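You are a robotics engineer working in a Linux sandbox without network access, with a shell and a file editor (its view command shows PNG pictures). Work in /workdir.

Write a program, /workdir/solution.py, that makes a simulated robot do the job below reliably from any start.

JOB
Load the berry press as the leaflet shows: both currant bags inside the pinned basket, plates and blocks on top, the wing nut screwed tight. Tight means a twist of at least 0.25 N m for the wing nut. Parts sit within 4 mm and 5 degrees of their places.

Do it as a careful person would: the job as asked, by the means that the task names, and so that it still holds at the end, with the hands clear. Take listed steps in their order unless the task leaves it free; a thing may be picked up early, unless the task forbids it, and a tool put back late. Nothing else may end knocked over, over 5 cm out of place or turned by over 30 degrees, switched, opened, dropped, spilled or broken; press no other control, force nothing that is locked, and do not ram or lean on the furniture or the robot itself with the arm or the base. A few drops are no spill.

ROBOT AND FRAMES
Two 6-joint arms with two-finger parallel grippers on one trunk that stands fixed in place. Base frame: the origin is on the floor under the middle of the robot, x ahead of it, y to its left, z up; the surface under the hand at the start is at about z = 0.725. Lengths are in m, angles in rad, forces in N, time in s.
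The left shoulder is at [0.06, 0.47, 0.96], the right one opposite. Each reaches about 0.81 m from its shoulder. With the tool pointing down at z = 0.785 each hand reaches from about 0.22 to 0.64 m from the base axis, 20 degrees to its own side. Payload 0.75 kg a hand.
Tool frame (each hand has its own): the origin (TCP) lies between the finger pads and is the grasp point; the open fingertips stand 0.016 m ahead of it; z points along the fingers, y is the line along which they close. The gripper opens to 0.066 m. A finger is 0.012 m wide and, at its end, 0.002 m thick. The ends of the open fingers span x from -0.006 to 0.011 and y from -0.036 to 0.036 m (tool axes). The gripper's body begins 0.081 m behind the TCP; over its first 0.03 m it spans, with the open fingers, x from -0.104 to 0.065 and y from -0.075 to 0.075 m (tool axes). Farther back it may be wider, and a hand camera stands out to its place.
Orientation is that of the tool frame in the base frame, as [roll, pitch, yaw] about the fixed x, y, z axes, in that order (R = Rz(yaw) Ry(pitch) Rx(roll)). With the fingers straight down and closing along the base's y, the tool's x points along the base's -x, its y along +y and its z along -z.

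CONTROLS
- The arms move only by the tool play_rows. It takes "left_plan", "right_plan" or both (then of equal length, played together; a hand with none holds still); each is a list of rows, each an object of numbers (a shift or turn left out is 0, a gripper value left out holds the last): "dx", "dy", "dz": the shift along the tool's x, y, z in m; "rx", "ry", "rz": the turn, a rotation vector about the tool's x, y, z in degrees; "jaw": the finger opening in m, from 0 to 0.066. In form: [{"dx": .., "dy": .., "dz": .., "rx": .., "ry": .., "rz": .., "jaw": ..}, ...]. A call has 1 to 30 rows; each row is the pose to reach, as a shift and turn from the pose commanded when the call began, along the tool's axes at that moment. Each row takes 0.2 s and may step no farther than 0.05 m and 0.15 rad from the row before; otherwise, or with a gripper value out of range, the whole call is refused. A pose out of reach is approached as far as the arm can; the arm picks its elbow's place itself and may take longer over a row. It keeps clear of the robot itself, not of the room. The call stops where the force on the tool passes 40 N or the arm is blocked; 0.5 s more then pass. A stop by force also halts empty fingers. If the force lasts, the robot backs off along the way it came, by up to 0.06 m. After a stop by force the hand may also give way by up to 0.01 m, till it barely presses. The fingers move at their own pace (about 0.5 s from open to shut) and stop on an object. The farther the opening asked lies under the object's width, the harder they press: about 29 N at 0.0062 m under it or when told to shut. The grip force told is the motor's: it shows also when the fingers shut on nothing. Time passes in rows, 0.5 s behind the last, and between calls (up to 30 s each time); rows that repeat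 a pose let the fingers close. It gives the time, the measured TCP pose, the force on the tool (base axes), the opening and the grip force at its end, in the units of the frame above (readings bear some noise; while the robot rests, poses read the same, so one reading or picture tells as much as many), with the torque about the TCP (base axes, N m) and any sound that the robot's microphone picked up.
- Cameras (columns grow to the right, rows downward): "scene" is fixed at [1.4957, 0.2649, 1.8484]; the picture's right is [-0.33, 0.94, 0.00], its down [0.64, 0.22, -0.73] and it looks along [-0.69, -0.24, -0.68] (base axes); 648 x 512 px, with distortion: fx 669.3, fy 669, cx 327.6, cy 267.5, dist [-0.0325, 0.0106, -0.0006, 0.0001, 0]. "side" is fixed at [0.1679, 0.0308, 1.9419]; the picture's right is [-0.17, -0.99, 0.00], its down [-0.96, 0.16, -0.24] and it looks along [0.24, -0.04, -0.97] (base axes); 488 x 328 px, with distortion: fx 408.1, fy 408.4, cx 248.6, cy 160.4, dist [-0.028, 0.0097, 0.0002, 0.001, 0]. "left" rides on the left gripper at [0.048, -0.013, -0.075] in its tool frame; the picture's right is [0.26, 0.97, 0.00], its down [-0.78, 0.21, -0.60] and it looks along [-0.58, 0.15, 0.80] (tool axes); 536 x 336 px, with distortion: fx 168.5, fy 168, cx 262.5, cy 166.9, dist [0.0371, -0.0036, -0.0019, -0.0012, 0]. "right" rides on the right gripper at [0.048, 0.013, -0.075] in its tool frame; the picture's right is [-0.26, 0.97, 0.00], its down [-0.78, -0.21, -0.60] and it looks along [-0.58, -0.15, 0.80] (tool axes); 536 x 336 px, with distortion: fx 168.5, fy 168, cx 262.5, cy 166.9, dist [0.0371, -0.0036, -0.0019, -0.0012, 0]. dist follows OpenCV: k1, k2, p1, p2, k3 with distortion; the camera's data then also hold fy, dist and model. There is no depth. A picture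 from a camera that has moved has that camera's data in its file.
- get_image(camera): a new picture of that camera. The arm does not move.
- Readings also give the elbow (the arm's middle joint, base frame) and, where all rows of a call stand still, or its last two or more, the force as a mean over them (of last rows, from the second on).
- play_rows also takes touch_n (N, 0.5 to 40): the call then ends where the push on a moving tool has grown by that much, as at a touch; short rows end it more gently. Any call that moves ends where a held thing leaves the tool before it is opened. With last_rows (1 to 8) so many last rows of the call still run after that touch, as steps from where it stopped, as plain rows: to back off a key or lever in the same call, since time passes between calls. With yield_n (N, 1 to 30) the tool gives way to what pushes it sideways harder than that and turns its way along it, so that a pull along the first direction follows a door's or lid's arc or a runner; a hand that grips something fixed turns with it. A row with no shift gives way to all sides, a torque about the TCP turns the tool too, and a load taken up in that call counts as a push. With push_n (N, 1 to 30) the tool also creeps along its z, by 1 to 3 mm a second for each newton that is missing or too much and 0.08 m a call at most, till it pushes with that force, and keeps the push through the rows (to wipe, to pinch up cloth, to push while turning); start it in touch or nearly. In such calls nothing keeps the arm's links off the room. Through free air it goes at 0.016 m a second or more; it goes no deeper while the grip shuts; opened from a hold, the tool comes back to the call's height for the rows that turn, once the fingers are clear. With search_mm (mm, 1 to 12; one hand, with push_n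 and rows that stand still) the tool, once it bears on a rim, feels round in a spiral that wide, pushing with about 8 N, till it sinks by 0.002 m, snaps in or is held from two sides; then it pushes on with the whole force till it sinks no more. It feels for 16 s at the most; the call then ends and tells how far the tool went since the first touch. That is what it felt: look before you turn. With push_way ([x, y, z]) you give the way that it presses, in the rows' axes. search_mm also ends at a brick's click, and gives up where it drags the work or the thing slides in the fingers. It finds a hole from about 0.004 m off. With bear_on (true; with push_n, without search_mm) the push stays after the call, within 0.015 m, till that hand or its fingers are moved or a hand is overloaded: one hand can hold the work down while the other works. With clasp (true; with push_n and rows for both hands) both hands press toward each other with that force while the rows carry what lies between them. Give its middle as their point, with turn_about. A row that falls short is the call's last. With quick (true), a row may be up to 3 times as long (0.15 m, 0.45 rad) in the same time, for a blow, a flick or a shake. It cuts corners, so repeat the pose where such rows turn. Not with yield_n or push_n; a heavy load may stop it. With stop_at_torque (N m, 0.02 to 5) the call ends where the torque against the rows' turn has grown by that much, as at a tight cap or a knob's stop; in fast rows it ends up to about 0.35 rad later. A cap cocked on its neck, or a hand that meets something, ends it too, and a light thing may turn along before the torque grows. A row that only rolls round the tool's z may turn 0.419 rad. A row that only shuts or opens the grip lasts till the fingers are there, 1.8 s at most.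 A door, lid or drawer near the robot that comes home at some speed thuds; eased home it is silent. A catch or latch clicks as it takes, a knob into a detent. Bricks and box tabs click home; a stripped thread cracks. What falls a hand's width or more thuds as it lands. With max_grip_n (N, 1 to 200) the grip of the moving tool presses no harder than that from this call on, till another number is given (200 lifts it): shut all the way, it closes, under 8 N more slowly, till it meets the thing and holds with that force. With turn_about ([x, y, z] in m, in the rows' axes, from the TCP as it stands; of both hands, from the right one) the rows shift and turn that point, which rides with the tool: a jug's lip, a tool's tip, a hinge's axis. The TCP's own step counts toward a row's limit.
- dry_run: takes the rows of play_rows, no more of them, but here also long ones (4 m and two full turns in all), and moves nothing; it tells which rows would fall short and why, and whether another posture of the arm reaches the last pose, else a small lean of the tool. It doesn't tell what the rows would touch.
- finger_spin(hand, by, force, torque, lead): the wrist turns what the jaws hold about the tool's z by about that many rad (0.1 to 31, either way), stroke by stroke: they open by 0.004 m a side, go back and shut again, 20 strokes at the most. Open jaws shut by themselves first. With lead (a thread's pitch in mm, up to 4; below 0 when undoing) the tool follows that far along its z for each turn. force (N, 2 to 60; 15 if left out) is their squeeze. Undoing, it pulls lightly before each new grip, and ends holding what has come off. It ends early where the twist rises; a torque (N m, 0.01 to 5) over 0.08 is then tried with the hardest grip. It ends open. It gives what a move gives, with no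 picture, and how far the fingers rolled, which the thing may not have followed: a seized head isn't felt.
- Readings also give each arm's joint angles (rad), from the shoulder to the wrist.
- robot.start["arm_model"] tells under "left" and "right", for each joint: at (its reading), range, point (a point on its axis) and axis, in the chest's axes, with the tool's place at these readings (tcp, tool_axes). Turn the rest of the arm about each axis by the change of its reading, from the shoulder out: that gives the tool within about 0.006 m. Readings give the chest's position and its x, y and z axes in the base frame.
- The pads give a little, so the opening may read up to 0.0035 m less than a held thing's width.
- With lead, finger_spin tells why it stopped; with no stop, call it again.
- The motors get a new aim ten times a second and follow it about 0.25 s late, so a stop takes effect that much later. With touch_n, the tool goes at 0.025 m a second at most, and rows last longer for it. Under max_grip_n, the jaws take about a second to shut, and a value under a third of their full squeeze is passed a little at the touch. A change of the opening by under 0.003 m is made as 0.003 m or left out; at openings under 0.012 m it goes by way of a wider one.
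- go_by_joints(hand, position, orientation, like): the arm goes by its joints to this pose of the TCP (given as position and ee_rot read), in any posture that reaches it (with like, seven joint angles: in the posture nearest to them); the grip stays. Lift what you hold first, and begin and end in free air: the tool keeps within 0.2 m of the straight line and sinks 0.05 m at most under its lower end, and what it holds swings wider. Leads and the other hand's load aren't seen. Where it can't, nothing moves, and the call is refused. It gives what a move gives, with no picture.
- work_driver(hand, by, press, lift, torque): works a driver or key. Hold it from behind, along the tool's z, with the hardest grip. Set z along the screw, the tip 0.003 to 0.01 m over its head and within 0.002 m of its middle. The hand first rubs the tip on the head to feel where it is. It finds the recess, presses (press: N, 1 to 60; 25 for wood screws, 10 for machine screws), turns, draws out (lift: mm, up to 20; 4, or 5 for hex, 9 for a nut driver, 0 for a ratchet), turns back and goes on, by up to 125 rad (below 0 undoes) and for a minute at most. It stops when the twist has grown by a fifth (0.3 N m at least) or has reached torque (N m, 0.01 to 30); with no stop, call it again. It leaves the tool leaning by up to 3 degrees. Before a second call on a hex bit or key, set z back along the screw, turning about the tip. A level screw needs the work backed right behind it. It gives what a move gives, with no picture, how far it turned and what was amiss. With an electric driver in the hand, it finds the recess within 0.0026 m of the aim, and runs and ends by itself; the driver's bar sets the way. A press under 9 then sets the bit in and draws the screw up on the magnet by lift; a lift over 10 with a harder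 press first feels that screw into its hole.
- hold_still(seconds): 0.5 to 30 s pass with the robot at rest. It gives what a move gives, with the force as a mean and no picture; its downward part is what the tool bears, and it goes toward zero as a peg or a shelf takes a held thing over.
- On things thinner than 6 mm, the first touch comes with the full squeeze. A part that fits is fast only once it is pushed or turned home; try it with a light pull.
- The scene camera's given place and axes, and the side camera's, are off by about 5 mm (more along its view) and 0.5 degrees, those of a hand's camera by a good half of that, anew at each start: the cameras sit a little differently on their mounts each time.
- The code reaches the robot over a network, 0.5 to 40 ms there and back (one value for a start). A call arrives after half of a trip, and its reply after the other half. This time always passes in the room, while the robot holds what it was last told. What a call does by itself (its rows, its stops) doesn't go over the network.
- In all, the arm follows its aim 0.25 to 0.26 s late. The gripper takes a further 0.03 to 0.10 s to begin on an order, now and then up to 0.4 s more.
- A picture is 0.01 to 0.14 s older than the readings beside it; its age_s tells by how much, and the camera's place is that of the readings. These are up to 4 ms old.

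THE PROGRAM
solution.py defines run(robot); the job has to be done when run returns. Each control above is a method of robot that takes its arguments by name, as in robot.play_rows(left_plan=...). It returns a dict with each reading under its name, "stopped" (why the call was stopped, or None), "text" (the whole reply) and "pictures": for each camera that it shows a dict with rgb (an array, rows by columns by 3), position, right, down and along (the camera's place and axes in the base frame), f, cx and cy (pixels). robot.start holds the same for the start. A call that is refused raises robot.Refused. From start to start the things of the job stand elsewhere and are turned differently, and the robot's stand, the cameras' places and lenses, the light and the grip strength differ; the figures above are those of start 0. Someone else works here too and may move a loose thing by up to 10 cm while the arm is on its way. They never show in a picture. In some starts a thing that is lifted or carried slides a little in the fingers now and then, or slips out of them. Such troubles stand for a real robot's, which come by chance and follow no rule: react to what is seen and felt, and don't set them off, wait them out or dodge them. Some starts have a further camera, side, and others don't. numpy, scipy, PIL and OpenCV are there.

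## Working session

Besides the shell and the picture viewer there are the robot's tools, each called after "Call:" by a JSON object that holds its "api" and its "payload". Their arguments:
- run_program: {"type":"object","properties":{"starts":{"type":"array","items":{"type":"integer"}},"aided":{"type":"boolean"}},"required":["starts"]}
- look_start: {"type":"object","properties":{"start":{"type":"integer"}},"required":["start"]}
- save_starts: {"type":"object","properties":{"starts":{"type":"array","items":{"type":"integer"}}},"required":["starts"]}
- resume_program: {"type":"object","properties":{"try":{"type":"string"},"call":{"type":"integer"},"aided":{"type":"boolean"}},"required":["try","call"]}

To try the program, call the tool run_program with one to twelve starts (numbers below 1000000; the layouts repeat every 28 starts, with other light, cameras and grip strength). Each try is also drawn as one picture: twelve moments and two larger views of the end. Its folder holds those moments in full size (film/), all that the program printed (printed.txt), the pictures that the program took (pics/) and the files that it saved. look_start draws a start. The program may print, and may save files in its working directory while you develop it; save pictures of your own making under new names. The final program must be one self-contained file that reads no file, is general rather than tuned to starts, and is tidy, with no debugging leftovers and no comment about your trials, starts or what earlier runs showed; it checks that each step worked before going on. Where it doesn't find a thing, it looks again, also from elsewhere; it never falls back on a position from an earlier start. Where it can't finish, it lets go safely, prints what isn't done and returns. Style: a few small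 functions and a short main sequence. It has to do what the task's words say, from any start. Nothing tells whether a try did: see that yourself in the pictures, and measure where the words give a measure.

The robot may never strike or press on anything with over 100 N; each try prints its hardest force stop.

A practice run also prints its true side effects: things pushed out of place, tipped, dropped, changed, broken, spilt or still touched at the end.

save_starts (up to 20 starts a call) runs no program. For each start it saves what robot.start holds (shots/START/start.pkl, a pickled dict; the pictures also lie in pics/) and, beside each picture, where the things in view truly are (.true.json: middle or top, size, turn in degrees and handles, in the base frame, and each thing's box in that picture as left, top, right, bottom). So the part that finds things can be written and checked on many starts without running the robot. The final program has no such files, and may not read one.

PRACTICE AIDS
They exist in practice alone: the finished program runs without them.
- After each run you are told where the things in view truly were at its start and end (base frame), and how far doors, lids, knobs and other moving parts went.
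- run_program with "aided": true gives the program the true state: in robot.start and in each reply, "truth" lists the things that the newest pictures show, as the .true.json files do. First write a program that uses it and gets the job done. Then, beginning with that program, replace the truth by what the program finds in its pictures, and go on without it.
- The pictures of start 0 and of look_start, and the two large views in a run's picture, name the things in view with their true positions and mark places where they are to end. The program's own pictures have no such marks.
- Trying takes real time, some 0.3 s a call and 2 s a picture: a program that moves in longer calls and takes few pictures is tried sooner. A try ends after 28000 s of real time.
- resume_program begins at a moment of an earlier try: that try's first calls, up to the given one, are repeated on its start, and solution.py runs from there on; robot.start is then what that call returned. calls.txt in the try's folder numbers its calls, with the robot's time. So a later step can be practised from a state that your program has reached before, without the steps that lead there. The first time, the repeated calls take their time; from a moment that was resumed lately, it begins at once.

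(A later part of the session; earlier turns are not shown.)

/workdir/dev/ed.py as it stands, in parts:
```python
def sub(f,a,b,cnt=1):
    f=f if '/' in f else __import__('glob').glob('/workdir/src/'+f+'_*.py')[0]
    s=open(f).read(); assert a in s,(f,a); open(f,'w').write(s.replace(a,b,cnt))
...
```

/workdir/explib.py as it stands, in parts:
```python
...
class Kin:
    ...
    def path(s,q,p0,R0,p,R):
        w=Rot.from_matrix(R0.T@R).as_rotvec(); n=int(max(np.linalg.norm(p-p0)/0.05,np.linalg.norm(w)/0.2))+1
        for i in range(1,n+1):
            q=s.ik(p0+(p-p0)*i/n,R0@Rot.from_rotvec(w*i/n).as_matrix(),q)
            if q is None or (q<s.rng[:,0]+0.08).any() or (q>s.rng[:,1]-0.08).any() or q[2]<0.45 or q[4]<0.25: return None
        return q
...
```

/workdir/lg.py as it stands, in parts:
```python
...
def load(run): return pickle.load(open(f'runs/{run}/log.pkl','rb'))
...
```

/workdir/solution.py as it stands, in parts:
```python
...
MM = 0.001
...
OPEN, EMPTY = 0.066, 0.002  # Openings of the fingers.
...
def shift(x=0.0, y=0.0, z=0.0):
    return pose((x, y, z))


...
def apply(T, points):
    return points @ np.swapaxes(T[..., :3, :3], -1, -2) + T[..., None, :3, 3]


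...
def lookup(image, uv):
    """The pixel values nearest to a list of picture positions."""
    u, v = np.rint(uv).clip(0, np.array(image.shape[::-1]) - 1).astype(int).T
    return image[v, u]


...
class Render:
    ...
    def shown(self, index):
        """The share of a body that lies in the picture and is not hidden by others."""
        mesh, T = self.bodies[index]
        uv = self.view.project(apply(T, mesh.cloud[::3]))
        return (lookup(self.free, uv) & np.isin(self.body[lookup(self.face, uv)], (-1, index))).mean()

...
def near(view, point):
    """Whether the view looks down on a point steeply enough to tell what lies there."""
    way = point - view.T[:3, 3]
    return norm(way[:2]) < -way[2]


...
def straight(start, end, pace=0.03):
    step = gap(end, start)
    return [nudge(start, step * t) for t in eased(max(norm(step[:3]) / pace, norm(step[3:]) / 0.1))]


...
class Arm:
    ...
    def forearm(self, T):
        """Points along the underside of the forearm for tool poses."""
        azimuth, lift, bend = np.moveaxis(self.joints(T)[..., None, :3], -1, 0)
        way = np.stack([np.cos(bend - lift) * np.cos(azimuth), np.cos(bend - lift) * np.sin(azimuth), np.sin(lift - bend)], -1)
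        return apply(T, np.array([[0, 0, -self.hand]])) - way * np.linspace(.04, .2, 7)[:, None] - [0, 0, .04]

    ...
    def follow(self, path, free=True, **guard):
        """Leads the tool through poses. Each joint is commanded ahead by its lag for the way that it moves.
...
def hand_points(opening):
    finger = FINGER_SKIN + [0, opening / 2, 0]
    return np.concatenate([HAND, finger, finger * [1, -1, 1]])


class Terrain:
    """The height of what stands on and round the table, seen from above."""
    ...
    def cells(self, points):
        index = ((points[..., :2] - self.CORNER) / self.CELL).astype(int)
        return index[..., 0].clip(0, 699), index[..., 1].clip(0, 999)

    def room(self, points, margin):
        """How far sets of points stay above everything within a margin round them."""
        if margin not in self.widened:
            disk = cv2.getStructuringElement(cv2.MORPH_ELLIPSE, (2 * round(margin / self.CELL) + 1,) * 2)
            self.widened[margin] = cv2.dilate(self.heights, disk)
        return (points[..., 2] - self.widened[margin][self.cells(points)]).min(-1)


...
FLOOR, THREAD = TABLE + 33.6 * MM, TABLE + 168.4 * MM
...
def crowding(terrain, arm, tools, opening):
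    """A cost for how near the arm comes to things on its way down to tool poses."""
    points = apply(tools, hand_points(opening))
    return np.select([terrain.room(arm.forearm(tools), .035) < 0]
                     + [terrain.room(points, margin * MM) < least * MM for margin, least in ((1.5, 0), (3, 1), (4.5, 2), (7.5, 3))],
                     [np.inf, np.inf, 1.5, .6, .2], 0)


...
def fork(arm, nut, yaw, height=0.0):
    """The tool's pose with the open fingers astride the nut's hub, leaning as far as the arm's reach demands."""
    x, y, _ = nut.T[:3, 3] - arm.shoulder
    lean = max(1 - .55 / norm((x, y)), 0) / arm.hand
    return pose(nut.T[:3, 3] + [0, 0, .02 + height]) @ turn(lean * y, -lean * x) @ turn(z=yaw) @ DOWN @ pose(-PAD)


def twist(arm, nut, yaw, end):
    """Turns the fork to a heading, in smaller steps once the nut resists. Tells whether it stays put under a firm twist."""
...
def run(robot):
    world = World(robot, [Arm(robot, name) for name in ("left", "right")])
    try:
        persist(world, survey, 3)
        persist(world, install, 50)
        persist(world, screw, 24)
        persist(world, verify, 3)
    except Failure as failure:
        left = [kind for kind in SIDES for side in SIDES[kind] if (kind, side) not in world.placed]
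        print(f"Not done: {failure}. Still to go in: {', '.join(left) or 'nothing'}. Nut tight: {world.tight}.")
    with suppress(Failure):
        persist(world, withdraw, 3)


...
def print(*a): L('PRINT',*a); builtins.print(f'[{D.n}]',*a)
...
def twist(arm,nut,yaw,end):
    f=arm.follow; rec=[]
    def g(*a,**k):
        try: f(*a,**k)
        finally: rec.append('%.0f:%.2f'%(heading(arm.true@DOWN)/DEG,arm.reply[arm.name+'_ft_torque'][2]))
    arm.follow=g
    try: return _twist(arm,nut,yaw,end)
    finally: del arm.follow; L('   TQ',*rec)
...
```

```bash
cd /workdir; for s in 226 227 228 229 230 231 232 233 234 235 236 237; do echo "== $s"; ./py dev/fin.py 032_start$s 2>&1 | tail -14 | cut -c1-160; done | head -150; cat dev/fin.py; ls runs/032_start235
```

```text
== 226
268 bla(-0,1,85;0,0) gre(-1,-2,85;-1,0) bag(-2,-1,71;0,0) bag(-0,-0,71;0,0) pla(-0,1,124;-1,0) pla(-2,0,124;-1,0) blo(-23,-3,147;-2,0) blo(21,1,147;-2,0) nut(-1
== 227
219 bla(-1,1,85;0,0) gre(-1,-2,85;0,0) bag(-2,-1,70;1,0) bag(-1,-0,70;0,0) pla(-1,2,123;1,0) pla(-3,1,123;0,0) blo(18,2,146;1,0) blo(-24,-1,146;-1,0) nut(0,-1,1
== 228
230 bla(-1,1,85;0,0) gre(-0,-2,85;-1,0) bag(0,-0,70;0,0) bag(1,-1,70;1,0) pla(-1,-0,123;-1,0) pla(-1,1,123;-2,0) blo(-21,-1,146;-1,0) blo(21,-1,146;0,0) nut(0,-
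== 229
225 bla(-2,1,85;0,0) gre(-1,-2,85;0,0) bag(-1,0,70;0,0) bag(-1,-0,70;2,0) pla(1,-1,123;-1,0) pla(-0,1,123;1,0) blo(21,-2,146;2,0) blo(-21,-1,146;1,0) nut(0,1,17
== 230
230 bla(1,2,85;0,0) gre(1,-1,85;0,0) bag(0,0,70;1,0) bag(-0,-0,70;0,0) pla(-1,-2,123;-1,0) pla(-1,1,123;-1,0) blo(20,-1,146;0,0) blo(-20,-0,146;-1,0) nut(-0,0,1
== 231
211 bla(-0,2,85;0,0) gre(-0,-2,85;0,0) bag(0,2,70;0,0) bag(-0,-0,70;0,0) pla(-1,-1,123;-1,0) pla(1,1,123;-1,0) blo(-20,-0,146;-2,0) blo(21,-1,146;-1,0) nut(0,1,
== 232
237 bla(0,1,85;0,0) gre(1,-2,85;0,0) bag(-2,0,71;-1,0) bag(-0,-2,71;0,0) pla(-1,0,124;0,0) pla(-0,-0,124;0,0) blo(-21,-2,147;2,0) blo(21,1,147;0,0) nut(-0,-0,17
== 233
263 bla(-0,2,85;-1,0) gre(0,-2,85;0,0) bag(-1,1,70;0,0) bag(-1,-1,70;0,0) pla(-0,1,123;0,0) pla(-0,-2,123;-1,0) blo(-21,-1,146;0,0) blo(20,1,146;0,0) nut(-0,-0,
== 234
211 bla(-1,1,85;0,1) gre(0,-2,85;0,0) bag(1,-1,70;1,0) bag(-0,1,70;1,0) pla(-1,1,123;-3,0) pla(2,-1,123;-1,0) blo(-20,1,146;3,0) blo(21,-1,146;2,0) nut(-0,-0,17
== 235
255 bla(-0,3,85;-1,0) gre(1,-2,85;-1,0) bag(0,-1,70;-1,0) bag(0,1,70;0,0) pla(-1,3,123;-4,0) pla(2,1,123;-1,0) blo(-20,1,146;0,0) blo(22,-2,146;0,0) nut(0,-0,17
== 236
223 bla(-1,2,85;0,0) gre(0,-2,85;0,0) bag(-1,-0,71;1,0) bag(2,2,71;0,0) pla(-1,2,124;-1,0) pla(0,-1,124;-1,0) blo(-21,2,147;2,0) blo(21,1,147;0,0) nut(-0,-0,178
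== 237
245 bla(-1,1,85;0,0) gre(-0,-2,85;0,0) bag(1,-0,70;-1,0) bag(-2,1,70;1,0) pla(-1,1,123;0,0) pla(1,0,123;0,0) blo(20,2,146;2,0) blo(-21,0,146;3,0) nut(-0,-0,178;
from rep import *
import sys,glob
def rel(TT):
    P=[T for k,T,_ in TT if k=='press']
    if not P: return 'no press'
    out=[]
    for k,T,t in sorted(TT,key=lambda x:list(COUNTS).index(x[0])):
        R=inv(P[0])@T
        if k in('press','leaflet','holder') or norm(R[:2,3])>.1: continue
        y=(t['yaw']-heading(P[0])/DEG+90)%180-90
        c=apply(inv(P[0]),np.array([t['centre']]))[0]*1000
        out.append(f"{k[:3]}({R[0,3]*1000:.0f},{R[1,3]*1000:.0f},{c[2]:.0f};{y:.0f},{t.get('tilt',0):.0f})")
    return ' '.join(out)
if __name__=='__main__':
    run=sys.argv[1]
    ns=sorted(int(f[-7:-4]) for f in glob.glob(f'runs/{run}/dbg/*.pkl'))
    for n in ([int(a) for a in sys.argv[2:]] or ns[-1:]):
        d=pickle.load(open(f'runs/{run}/dbg/{n:03d}.pkl','rb')); print(n,rel(true_things(d['truth'])))
calls.txt
dbg
film
film.png
forces.txt
log.txt
pics
printed.txt
solution.py
state_1004.pkl
state_1051.pkl
state_1096.pkl
state_115.pkl
state_148.pkl
state_175.pkl
state_185.pkl
state_222.pkl
state_253.pkl
state_285.pkl
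state_309.pkl
state_31.pkl
state_341.pkl
state_376.pkl
state_419.pkl
state_449.pkl
state_481.pkl
state_512.pkl
state_54.pkl
state_541.pkl
state_546.pkl
state_588.pkl
state_634.pkl
state_680.pkl
state_726.pkl
state_772.pkl
state_819.pkl
state_85.pkl
state_865.pkl
state_912.pkl
state_958.pkl
```

```bash
cd /workdir; cat src/y_truth.py src/z_dbg.py; python -m pyflakes --version 2>&1 | head -1; du -sh runs
```

```text
NAME={'berry press':'press','black-banded basket half':'black','green-banded basket half':'green','currant bag':'bag','pressing plate':'plate','pressing block':'block','locking pin':'pin','wing nut':'nut','pin holder':'holder','leaflet':'leaflet'}
def true_pose(t):
    k=NAME[t['name']]; yaw=t['yaw']*DEG
    if k=='pin': return flat(*t['centre'][:2],yaw,t['centre'][2])@turn(x=t.get('tilt',0)*DEG)@shift(z=-.031)
    if k=='leaflet': return flat(*t['centre'][:2],yaw+np.pi/2)@shift(x=-.094)
    return flat(*t['centre'][:2],yaw,t['centre'][2]-t['size'][2]/2)@shift(y=-dict(press=-.0095,black=.027,green=.027,plate=.031,bag=.0315).get(k,0))
def true_things(truth):
    if isinstance(truth,dict): truth=truth.get('things',[])
    return [(NAME[t['name']],true_pose(t),t) for t in truth if t['name'] in NAME]
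def overlay(view,bodies,z=2,want=None):
    im=cv2.resize((view.rgb[...,::-1]*120).clip(0,255).astype('u1'),None,fx=z,fy=z,interpolation=cv2.INTER_CUBIC)
    r=Render(view,bodies)
    for k in (range(len(bodies)) if want is None else want):
        for u in r.edges(k,3).uv: cv2.circle(im,tuple(int(x) for x in (u+.5)*z),1 if z>2.5 else 0,(0,255,0),-1)
    return im


# ================= development harness (not part of the final program)
import pickle, os, time, json, traceback, builtins
np.set_printoptions(suppress=True,precision=2,linewidth=200)
class D: calls=0; n=0; truth=None; pic=None; t0=time.time(); log=None
def L(*a):
    D.log=D.log or open('log.txt','a'); builtins.print(*a,file=D.log,flush=True)
def print(*a): L('PRINT',*a); builtins.print(f'[{D.n}]',*a)
class Spy:
    def __init__(s,r): s.r=r; s.start=r.start; s.Refused=r.Refused
    def __getattr__(s,k):
        f=getattr(s.r,k)
        def g(**kw):
            o=f(**kw); D.calls+=1
            if k=='get_image': D.truth=o.get('truth'); D.pic=o['pictures'][kw['camera']]
            elif o.get('stopped'): L('STOP',k,o['stopped'])
            if k=='play_rows': builtins.print(D.calls,D.n,*[np.round(o[h+'_wrist_force']).astype(int) for h in('left','right') if h+'_plan' in kw],file=open('forces.txt','a'))
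            if k!='get_image' and any(w in o.get('text','').lower() for w in('thud','click','crack','sound')): L('SOUND',[l for l in o['text'].split('\n') if any(w in l.lower() for w in('thud','click','crack','sound'))])
            return o
        return g
def f6(e): return '('+' '.join(f'{x:.1f}' for x in e/spread(1,1))+')'
def terr(t):
    c=[gap(t.T,P) for k,P,_ in true_things(D.truth or []) if k==t.kind]
    return min(c,key=lambda e:norm(e[:3])) if c else None
_look=World.look
def look(self,arm,anew=()):
    pre=dict(state=freeze(self),arm=arm.name,anew=[self.things.index(t) for t in anew])
    v=_look(self,arm,anew); D.n+=1; os.makedirs('dbg',exist_ok=True)
    pre.update(pic=D.pic,truth=D.truth); pickle.dump(pre,open(f'dbg/{D.n:03d}.pkl','wb'))
    cv2.imwrite(f'dbg/{D.n:03d}.jpg',overlay(v,self.bodies(arm,self.known()),2)[:620])
    s=' '.join(f"{'*' if t is arm.load else ''}{t.kind[:3]}:{t.fit:.2f}" for t in self.known() if t.fit is not None and (t.clear or t is arm.load or norm((t.middle-arm.true[:3,3])[:2])<.08))
    L(f'{D.n:3d} c{D.calls} {time.time()-D.t0:.0f}s {arm.name[0]}',((arm.true[:3,3]-[0,0,TABLE])*1000).round().astype(int),f'w{arm.width*1000:.1f}',s,
      *(['hand',f6(gap(arm.in_hand,D.hand0))] if arm.load and hasattr(D,'hand0') else []),*(['goal',f6(gap(arm.load.T,D.goal(0)))] if arm.load and getattr(D,'goal',None) else []))
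    return v
World.look=look
def freeze(w):
    return dict(P=w.P.copy(),hints=[tuple(h) for h in w.hints],extent=w.extent,placed={k:w.things.index(t) for k,t in w.placed.items()},calls=D.calls,n=D.n,
      things=[{k:copy(v) for k,v in vars(t).items() if k!='mesh'} for t in w.things],
      arms=[{k:(w.things.index(v) if k=='load' and v else copy(v)) for k,v in vars(a).items() if k not in('robot','reply')} for a in w.arms])
def thaw(w,s):
    w.P,w.extent,w.hints=s['P'],s['extent'],[Hint(*h) for h in s['hints']]; w.placed={k:w.things[i] for k,i in s['placed'].items()}
    for t,d in zip(w.things,s['things']): vars(t).update(d)
    for a,d in zip(w.arms,s['arms']):
        vars(a).update(d); a.load=None if d['load'] is None else w.things[d['load']]
def traced(name,say=None,save=False):
    f=globals().get(name)
    def g(*a,**k):
        if save: pickle.dump(freeze(a[0]),open(f'state_{D.calls}.pkl','wb'))
        L('>>',name,f'c{D.calls}',say(*a,**k) if say else ''); return f(*a,**k)
    g.__name__=name
    if f: globals()[name]=g
def say_move(w,m):
    D.hand0=inv(m.grasp.tool); D.goal=None; t=m.thing.T@m.grasp.tool
    return f"{m.thing.kind} {m.arm.name} cost {m.cost:.1f} seat {m.seat and tuple(m.seat[1:])} contact {apply(m.grasp.tool,PAD[None])[0]*1000} toolz {m.grasp.tool[:3,2].round(2).tolist()} spare {m.spare} rough {m.grasp.rough}"
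def say_lower(w,a,goal,way): D.goal=goal; return ''
def report(w):
    P=[T for k,T,_ in true_things(D.truth or []) if k=='press']
    return ' '.join(f'{k[0]}{k[1]}:'+(f6(gap(inv(P[0])@min([T for kk,T,_ in true_things(D.truth) if kk==t.kind],key=lambda T:norm((T-t.T)[:3,3])),inv(w.things[0].T)@t.T)) if P and terr(t) is not None else '')+'est'+f6(gap(inv(w.things[0].T)@t.T,np.eye(4))) for k,t in list(w.placed.items())[-1:])
_screw0=screw; traced('gauge_pin'); traced('install',None,True); traced('fetch_press'); traced('orient'); traced('screw',None,True); traced('correction'); traced('take',say_move); traced('lower',say_lower); traced('let_go'); traced('drag',lambda w,s:(s*1000,w.press.T[:2,3]*1000)); traced('recover')
_twist=twist
def twist(arm,nut,yaw,end):
    f=arm.follow; rec=[]
    def g(*a,**k):
        try: f(*a,**k)
        finally: rec.append('%.0f:%.2f'%(heading(arm.true@DOWN)/DEG,arm.reply[arm.name+'_ft_torque'][2]))
    arm.follow=g
    try: return _twist(arm,nut,yaw,end)
    finally: del arm.follow; L('   TQ',*rec)
_bad=misfit
def misfit(w,kind,side):
    t=w.placed[kind,side]; r=_bad(w,kind,side); P=[T for k,T,_ in true_things(D.truth or []) if k=='press']; tr=[(T,tt) for k,T,tt in true_things(D.truth or []) if k==kind]
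    s=''
    if P and tr:
        T,tt=min(tr,key=lambda T:norm(apply(T[0],t.mesh.middle[None])[0]-t.middle)); s='true'+f6(gap(inv(P[0])@T,np.eye(4)))+f" tilt {tt.get('tilt')}"
    L('   seat',kind,side,f'{r:.2f}','est'+f6(gap(inv(w.things[0].T)@t.T,np.eye(4))),s); return r
_orient=orient
def orient(w):
    _orient(w); L('   press',f6(terr(w.press)) if terr(w.press) is not None else '')
_run,_survey=run,survey
RESUME=None
def survey(w):
    if RESUME:
        s=pickle.load(open(RESUME,'rb')); thaw(w,s); D.calls,D.n=s['calls'],s['n']
        for a in w.arms: a.note(w.robot.start) if a.name+'_position' in w.robot.start else None
    else: _survey(w); L('survey',*[t.kind+f6(terr(t)) for t in w.known() if terr(t) is not None])
    return True
def run(robot):
    try: _run(Spy(robot))
    except Exception: print(traceback.format_exc()[-900:])
    L('END',f'{time.time()-D.t0:.0f}s')
python3.13: No module named pyflakes
12G	runs
```

```bash
cd /workdir; cp -r src backup/src_032; for d in runs/0[0-2]*; do rm -rf $d/pics $d/dbg $d/*.pkl; done; rm -rf runs/03*/pics; du -sh runs
cat > dev/unused.py <<'E'
import ast,sys,collections
src=open('solution.py').read(); t=ast.parse(src)
names=collections.Counter(n.id for n in ast.walk(t) if isinstance(n,ast.Name) and isinstance(n.ctx,ast.Load))
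attrs=collections.Counter(n.attr for n in ast.walk(t) if isinstance(n,ast.Attribute) and isinstance(n.ctx,ast.Load))
for n in t.body:
    if isinstance(n,(ast.Import,ast.ImportFrom)):
        for a in n.names:
            if not names[a.asname or a.name]: print('import',a.name)
    elif isinstance(n,(ast.FunctionDef,ast.ClassDef)):
        if not names[n.name]: print('def',n.name)
        if isinstance(n,ast.ClassDef):
            for m in n.body:
                if isinstance(m,ast.FunctionDef) and not attrs[m.name] and not m.name.startswith('__'): print('method',n.name,m.name)
    elif isinstance(n,ast.Assign):
        for x in ast.walk(n.targets[0]):
            if isinstance(x,ast.Name) and not names[x.id]: print('const',x.id)
for n in ast.walk(t):
    if isinstance(n,ast.Attribute) and isinstance(n.ctx,ast.Store) and not attrs[n.attr]: print('attr',n.attr)
    if isinstance(n,ast.FunctionDef):
        used={x.id for x in ast.walk(n) if isinstance(x,ast.Name) and isinstance(x.ctx,ast.Load)}
        for x in ast.walk(n):
            if isinstance(x,ast.Name) and isinstance(x.ctx,ast.Store) and x.id not in used and x.id!='_': print('local',n.name,x.id)
        for a in n.args.args:
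            if a.arg not in used and a.arg!='self': print('arg',n.name,a.arg)
        if n.end_lineno-n.lineno>32: print('long',n.name,n.end_lineno-n.lineno+1)
print(max(map(len,src.split('\n'))), sum(len(l)>120 for l in src.split('\n')), len(src.split('\n')))
E
cat src/[a-k]_*.py > solution.py; python dev/unused.py
```

```text
11G	runs
long lower 50
long update 36
136 12 1790
```

```bash
cd /workdir; rm -rf runs/030*/dbg runs/031*/dbg runs/03[01]*/*.pkl; du -sh runs; awk 'length>120 {print FILENAME": "FNR": "$0}' src/[a-k]_*.py; cat dev/ed.py
```

```text
9.0G	runs
src/d_world.py: 282:     match = cv2.matchTemplate(now, relief * mask, cv2.TM_CCORR) / np.sqrt(cv2.matchTemplate(now ** 2, mask, cv2.TM_CCORR) + .01)
src/d_world.py: 306:         if near(view, spot) and shown.mean() > .4 and (lookup(plain, ring)[shown] < .1).mean() > (.5 * (kind != "press")):
src/d_world.py: 333:                       for side, (out, width) in enumerate(((47, 45), (67, 25)) * 2) for along in range(-width, width + 1, 4)])
src/e_arm.py: 107:         way = np.stack([np.cos(bend - lift) * np.cos(azimuth), np.cos(bend - lift) * np.sin(azimuth), np.sin(lift - bend)], -1)
src/f_plan.py: 26:                 cv2.circle(self.heights, np.array(self.cells(hint.spot))[::-1].tolist(), int(.2 / self.CELL), THREAD, -1)
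src/f_plan.py: 48:     points = [hand_points(arm.jaw), hand_points(arm.width)] + ([apply(arm.in_hand, arm.load.mesh.cloud)] if arm.load else [])
src/f_plan.py: 100:     costs = (angles ** 2 * [.3, 3, 3]).sum(1) + (.03 - Terrain(world).room(apply(tools, hand_points(OPEN)), .025)).clip(0) * 1e3
src/g_grasp.py: 110:                      + [terrain.room(points, margin * MM) < least * MM for margin, least in ((1.5, 0), (3, 1), (4.5, 2), (7.5, 3))],
src/h_move.py: 168:     openings = [o for o in arm.width + MM * np.array([22, 17, 13, 10]) if terrain.room(apply(arm.true, hand_points(o)), .006) > .003]
src/i_job.py: 69:     """Turns the fork to a heading, in smaller steps once the nut resists. Tells whether it stays put under a firm twist."""
src/i_job.py: 95:     arm.follow(straight(arm.true, fork(arm, nut, yaw + .5)) + straight(fork(arm, nut, yaw + .5), fork(arm, nut, yaw + .5, .033)), False)
src/i_job.py: 141:     return min([here] + [np.array([nearest + x, y]) for x in np.arange(0, .12, .02) for y in np.arange(-.1, .09, .02)], key=cost)
def sub(f,a,b,cnt=1):
    f=f if '/' in f else __import__('glob').glob('/workdir/src/'+f+'_*.py')[0]
    s=open(f).read(); assert a in s,(f,a); open(f,'w').write(s.replace(a,b,cnt))
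def between(f,a,b,new):
    f=f if '/' in f else __import__('glob').glob('/workdir/src/'+f+'_*.py')[0]
    s=open(f).read(); i=s.index(a); j=s.index(b,i) if b else len(s); open(f,'w').write(s[:i]+new+s[j:])
```

```bash
cd /workdir; du -sh runs/* | sort -h | tail -5; du -sh runs/029_start192/*; cat > /tmp/e1.py <<'E'
import sys; sys.path.insert(0,'dev')
from ed import *
sub('d','''    match = cv2.matchTemplate(now, relief * mask, cv2.TM_CCORR) / np.sqrt(cv2.matchTemplate(now ** 2, mask, cv2.TM_CCORR) + .01)
''','''    power = cv2.matchTemplate(now ** 2, mask, cv2.TM_CCORR)
    match = cv2.matchTemplate(now, relief * mask, cv2.TM_CCORR) / np.sqrt(power + .01)
''')
sub('d','''        if near(view, spot) and shown.mean() > .4 and (lookup(plain, ring)[shown] < .1).mean() > (.5 * (kind != "press")):
''','''        bare = lookup(plain, ring)[shown] < .1
        if near(view, spot) and shown.mean() > .4 and bare.mean() > .5 * (kind != "press"):
''')
sub('d','''* 2) for along in range(-width, width + 1, 4)])''','''* 2)
                      for along in range(-width, width + 1, 4)])''')
sub('e','''        way = np.stack([np.cos(bend - lift) * np.cos(azimuth), np.cos(bend - lift) * np.sin(azimuth), np.sin(lift - bend)], -1)
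''','''        slope = lift - bend
        way = np.stack([np.cos(slope) * np.cos(azimuth), np.cos(slope) * np.sin(azimuth), np.sin(slope)], -1)
''')
sub('f','''                cv2.circle(self.heights, np.array(self.cells(hint.spot))[::-1].tolist(), int(.2 / self.CELL), THREAD, -1)
''','''                centre = np.array(self.cells(hint.spot))[::-1].tolist()
                cv2.circle(self.heights, centre, int(.2 / self.CELL), THREAD, -1)
''')
sub('f','''    points = [hand_points(arm.jaw), hand_points(arm.width)] + ([apply(arm.in_hand, arm.load.mesh.cloud)] if arm.load else [])
''','''    points = [hand_points(arm.jaw), hand_points(arm.width)]
    if arm.load:
        points.append(apply(arm.in_hand, arm.load.mesh.cloud))
''')
sub('f','''    costs = (angles ** 2 * [.3, 3, 3]).sum(1) + (.03 - Terrain(world).room(apply(tools, hand_points(OPEN)), .025)).clip(0) * 1e3
''','''    room = Terrain(world).room(apply(tools, hand_points(OPEN)), .025)
    costs = (angles ** 2 * [.3, 3, 3]).sum(1) + (.03 - room).clip(0) * 1e3
''')
sub('g','''    return np.select([terrain.room(arm.forearm(tools), .035) < 0]
                     + [terrain.room(points, margin * MM) < least * MM for margin, least in ((1.5, 0), (3, 1), (4.5, 2), (7.5, 3))],
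                     [np.inf, np.inf, 1.5, .6, .2], 0)
''','''    close = [terrain.room(points, margin * MM) < least * MM for margin, least in ((1.5, 0), (3, 1), (4.5, 2), (7.5, 3))]
    return np.select([terrain.room(arm.forearm(tools), .035) < 0] + close, [np.inf, np.inf, 1.5, .6, .2], 0)
''')
sub('h','''np.array([22, 17, 13, 10]) if terrain''','''np.array([22, 17, 13, 10])
                if terrain''')
sub('i','''Turns the fork to a heading, in smaller steps once the nut resists. Tells whether it stays put under a firm twist.''','''Turns the fork to a heading, in small steps once the nut resists. Tells whether it bears a firm twist.''')
sub('i','''    arm.follow(straight(arm.true, fork(arm, nut, yaw + .5)) + straight(fork(arm, nut, yaw + .5), fork(arm, nut, yaw + .5, .033)), False)
''','''    clear = fork(arm, nut, yaw + .5)
    arm.follow(straight(arm.true, clear) + straight(clear, shift(z=.033) @ clear), False)
''')
sub('i','''    return min([here] + [np.array([nearest + x, y]) for x in np.arange(0, .12, .02) for y in np.arange(-.1, .09, .02)], key=cost)
''','''    others = [np.array([nearest + x, y]) for x in np.arange(0, .12, .02) for y in np.arange(-.1, .09, .02)]
    return min([here] + others, key=cost)
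''')
sub('k','''    except Failure as failure:''','''    except Exception as failure:''')
sub('k','''    with suppress(Failure):''','''    with suppress(Exception):''')
E
python /tmp/e1.py; cat src/[a-k]_*.py > solution.py; python dev/unused.py; python -c "import solution"
```

```text
735M	runs/032_start232
761M	runs/032_start237
846M	runs/032_start233
876M	runs/032_start235
878M	runs/032_start226
long lower 50
long update 36
120 0 1800du: cannot access 'runs/029_start192/*': No such file or directory
```

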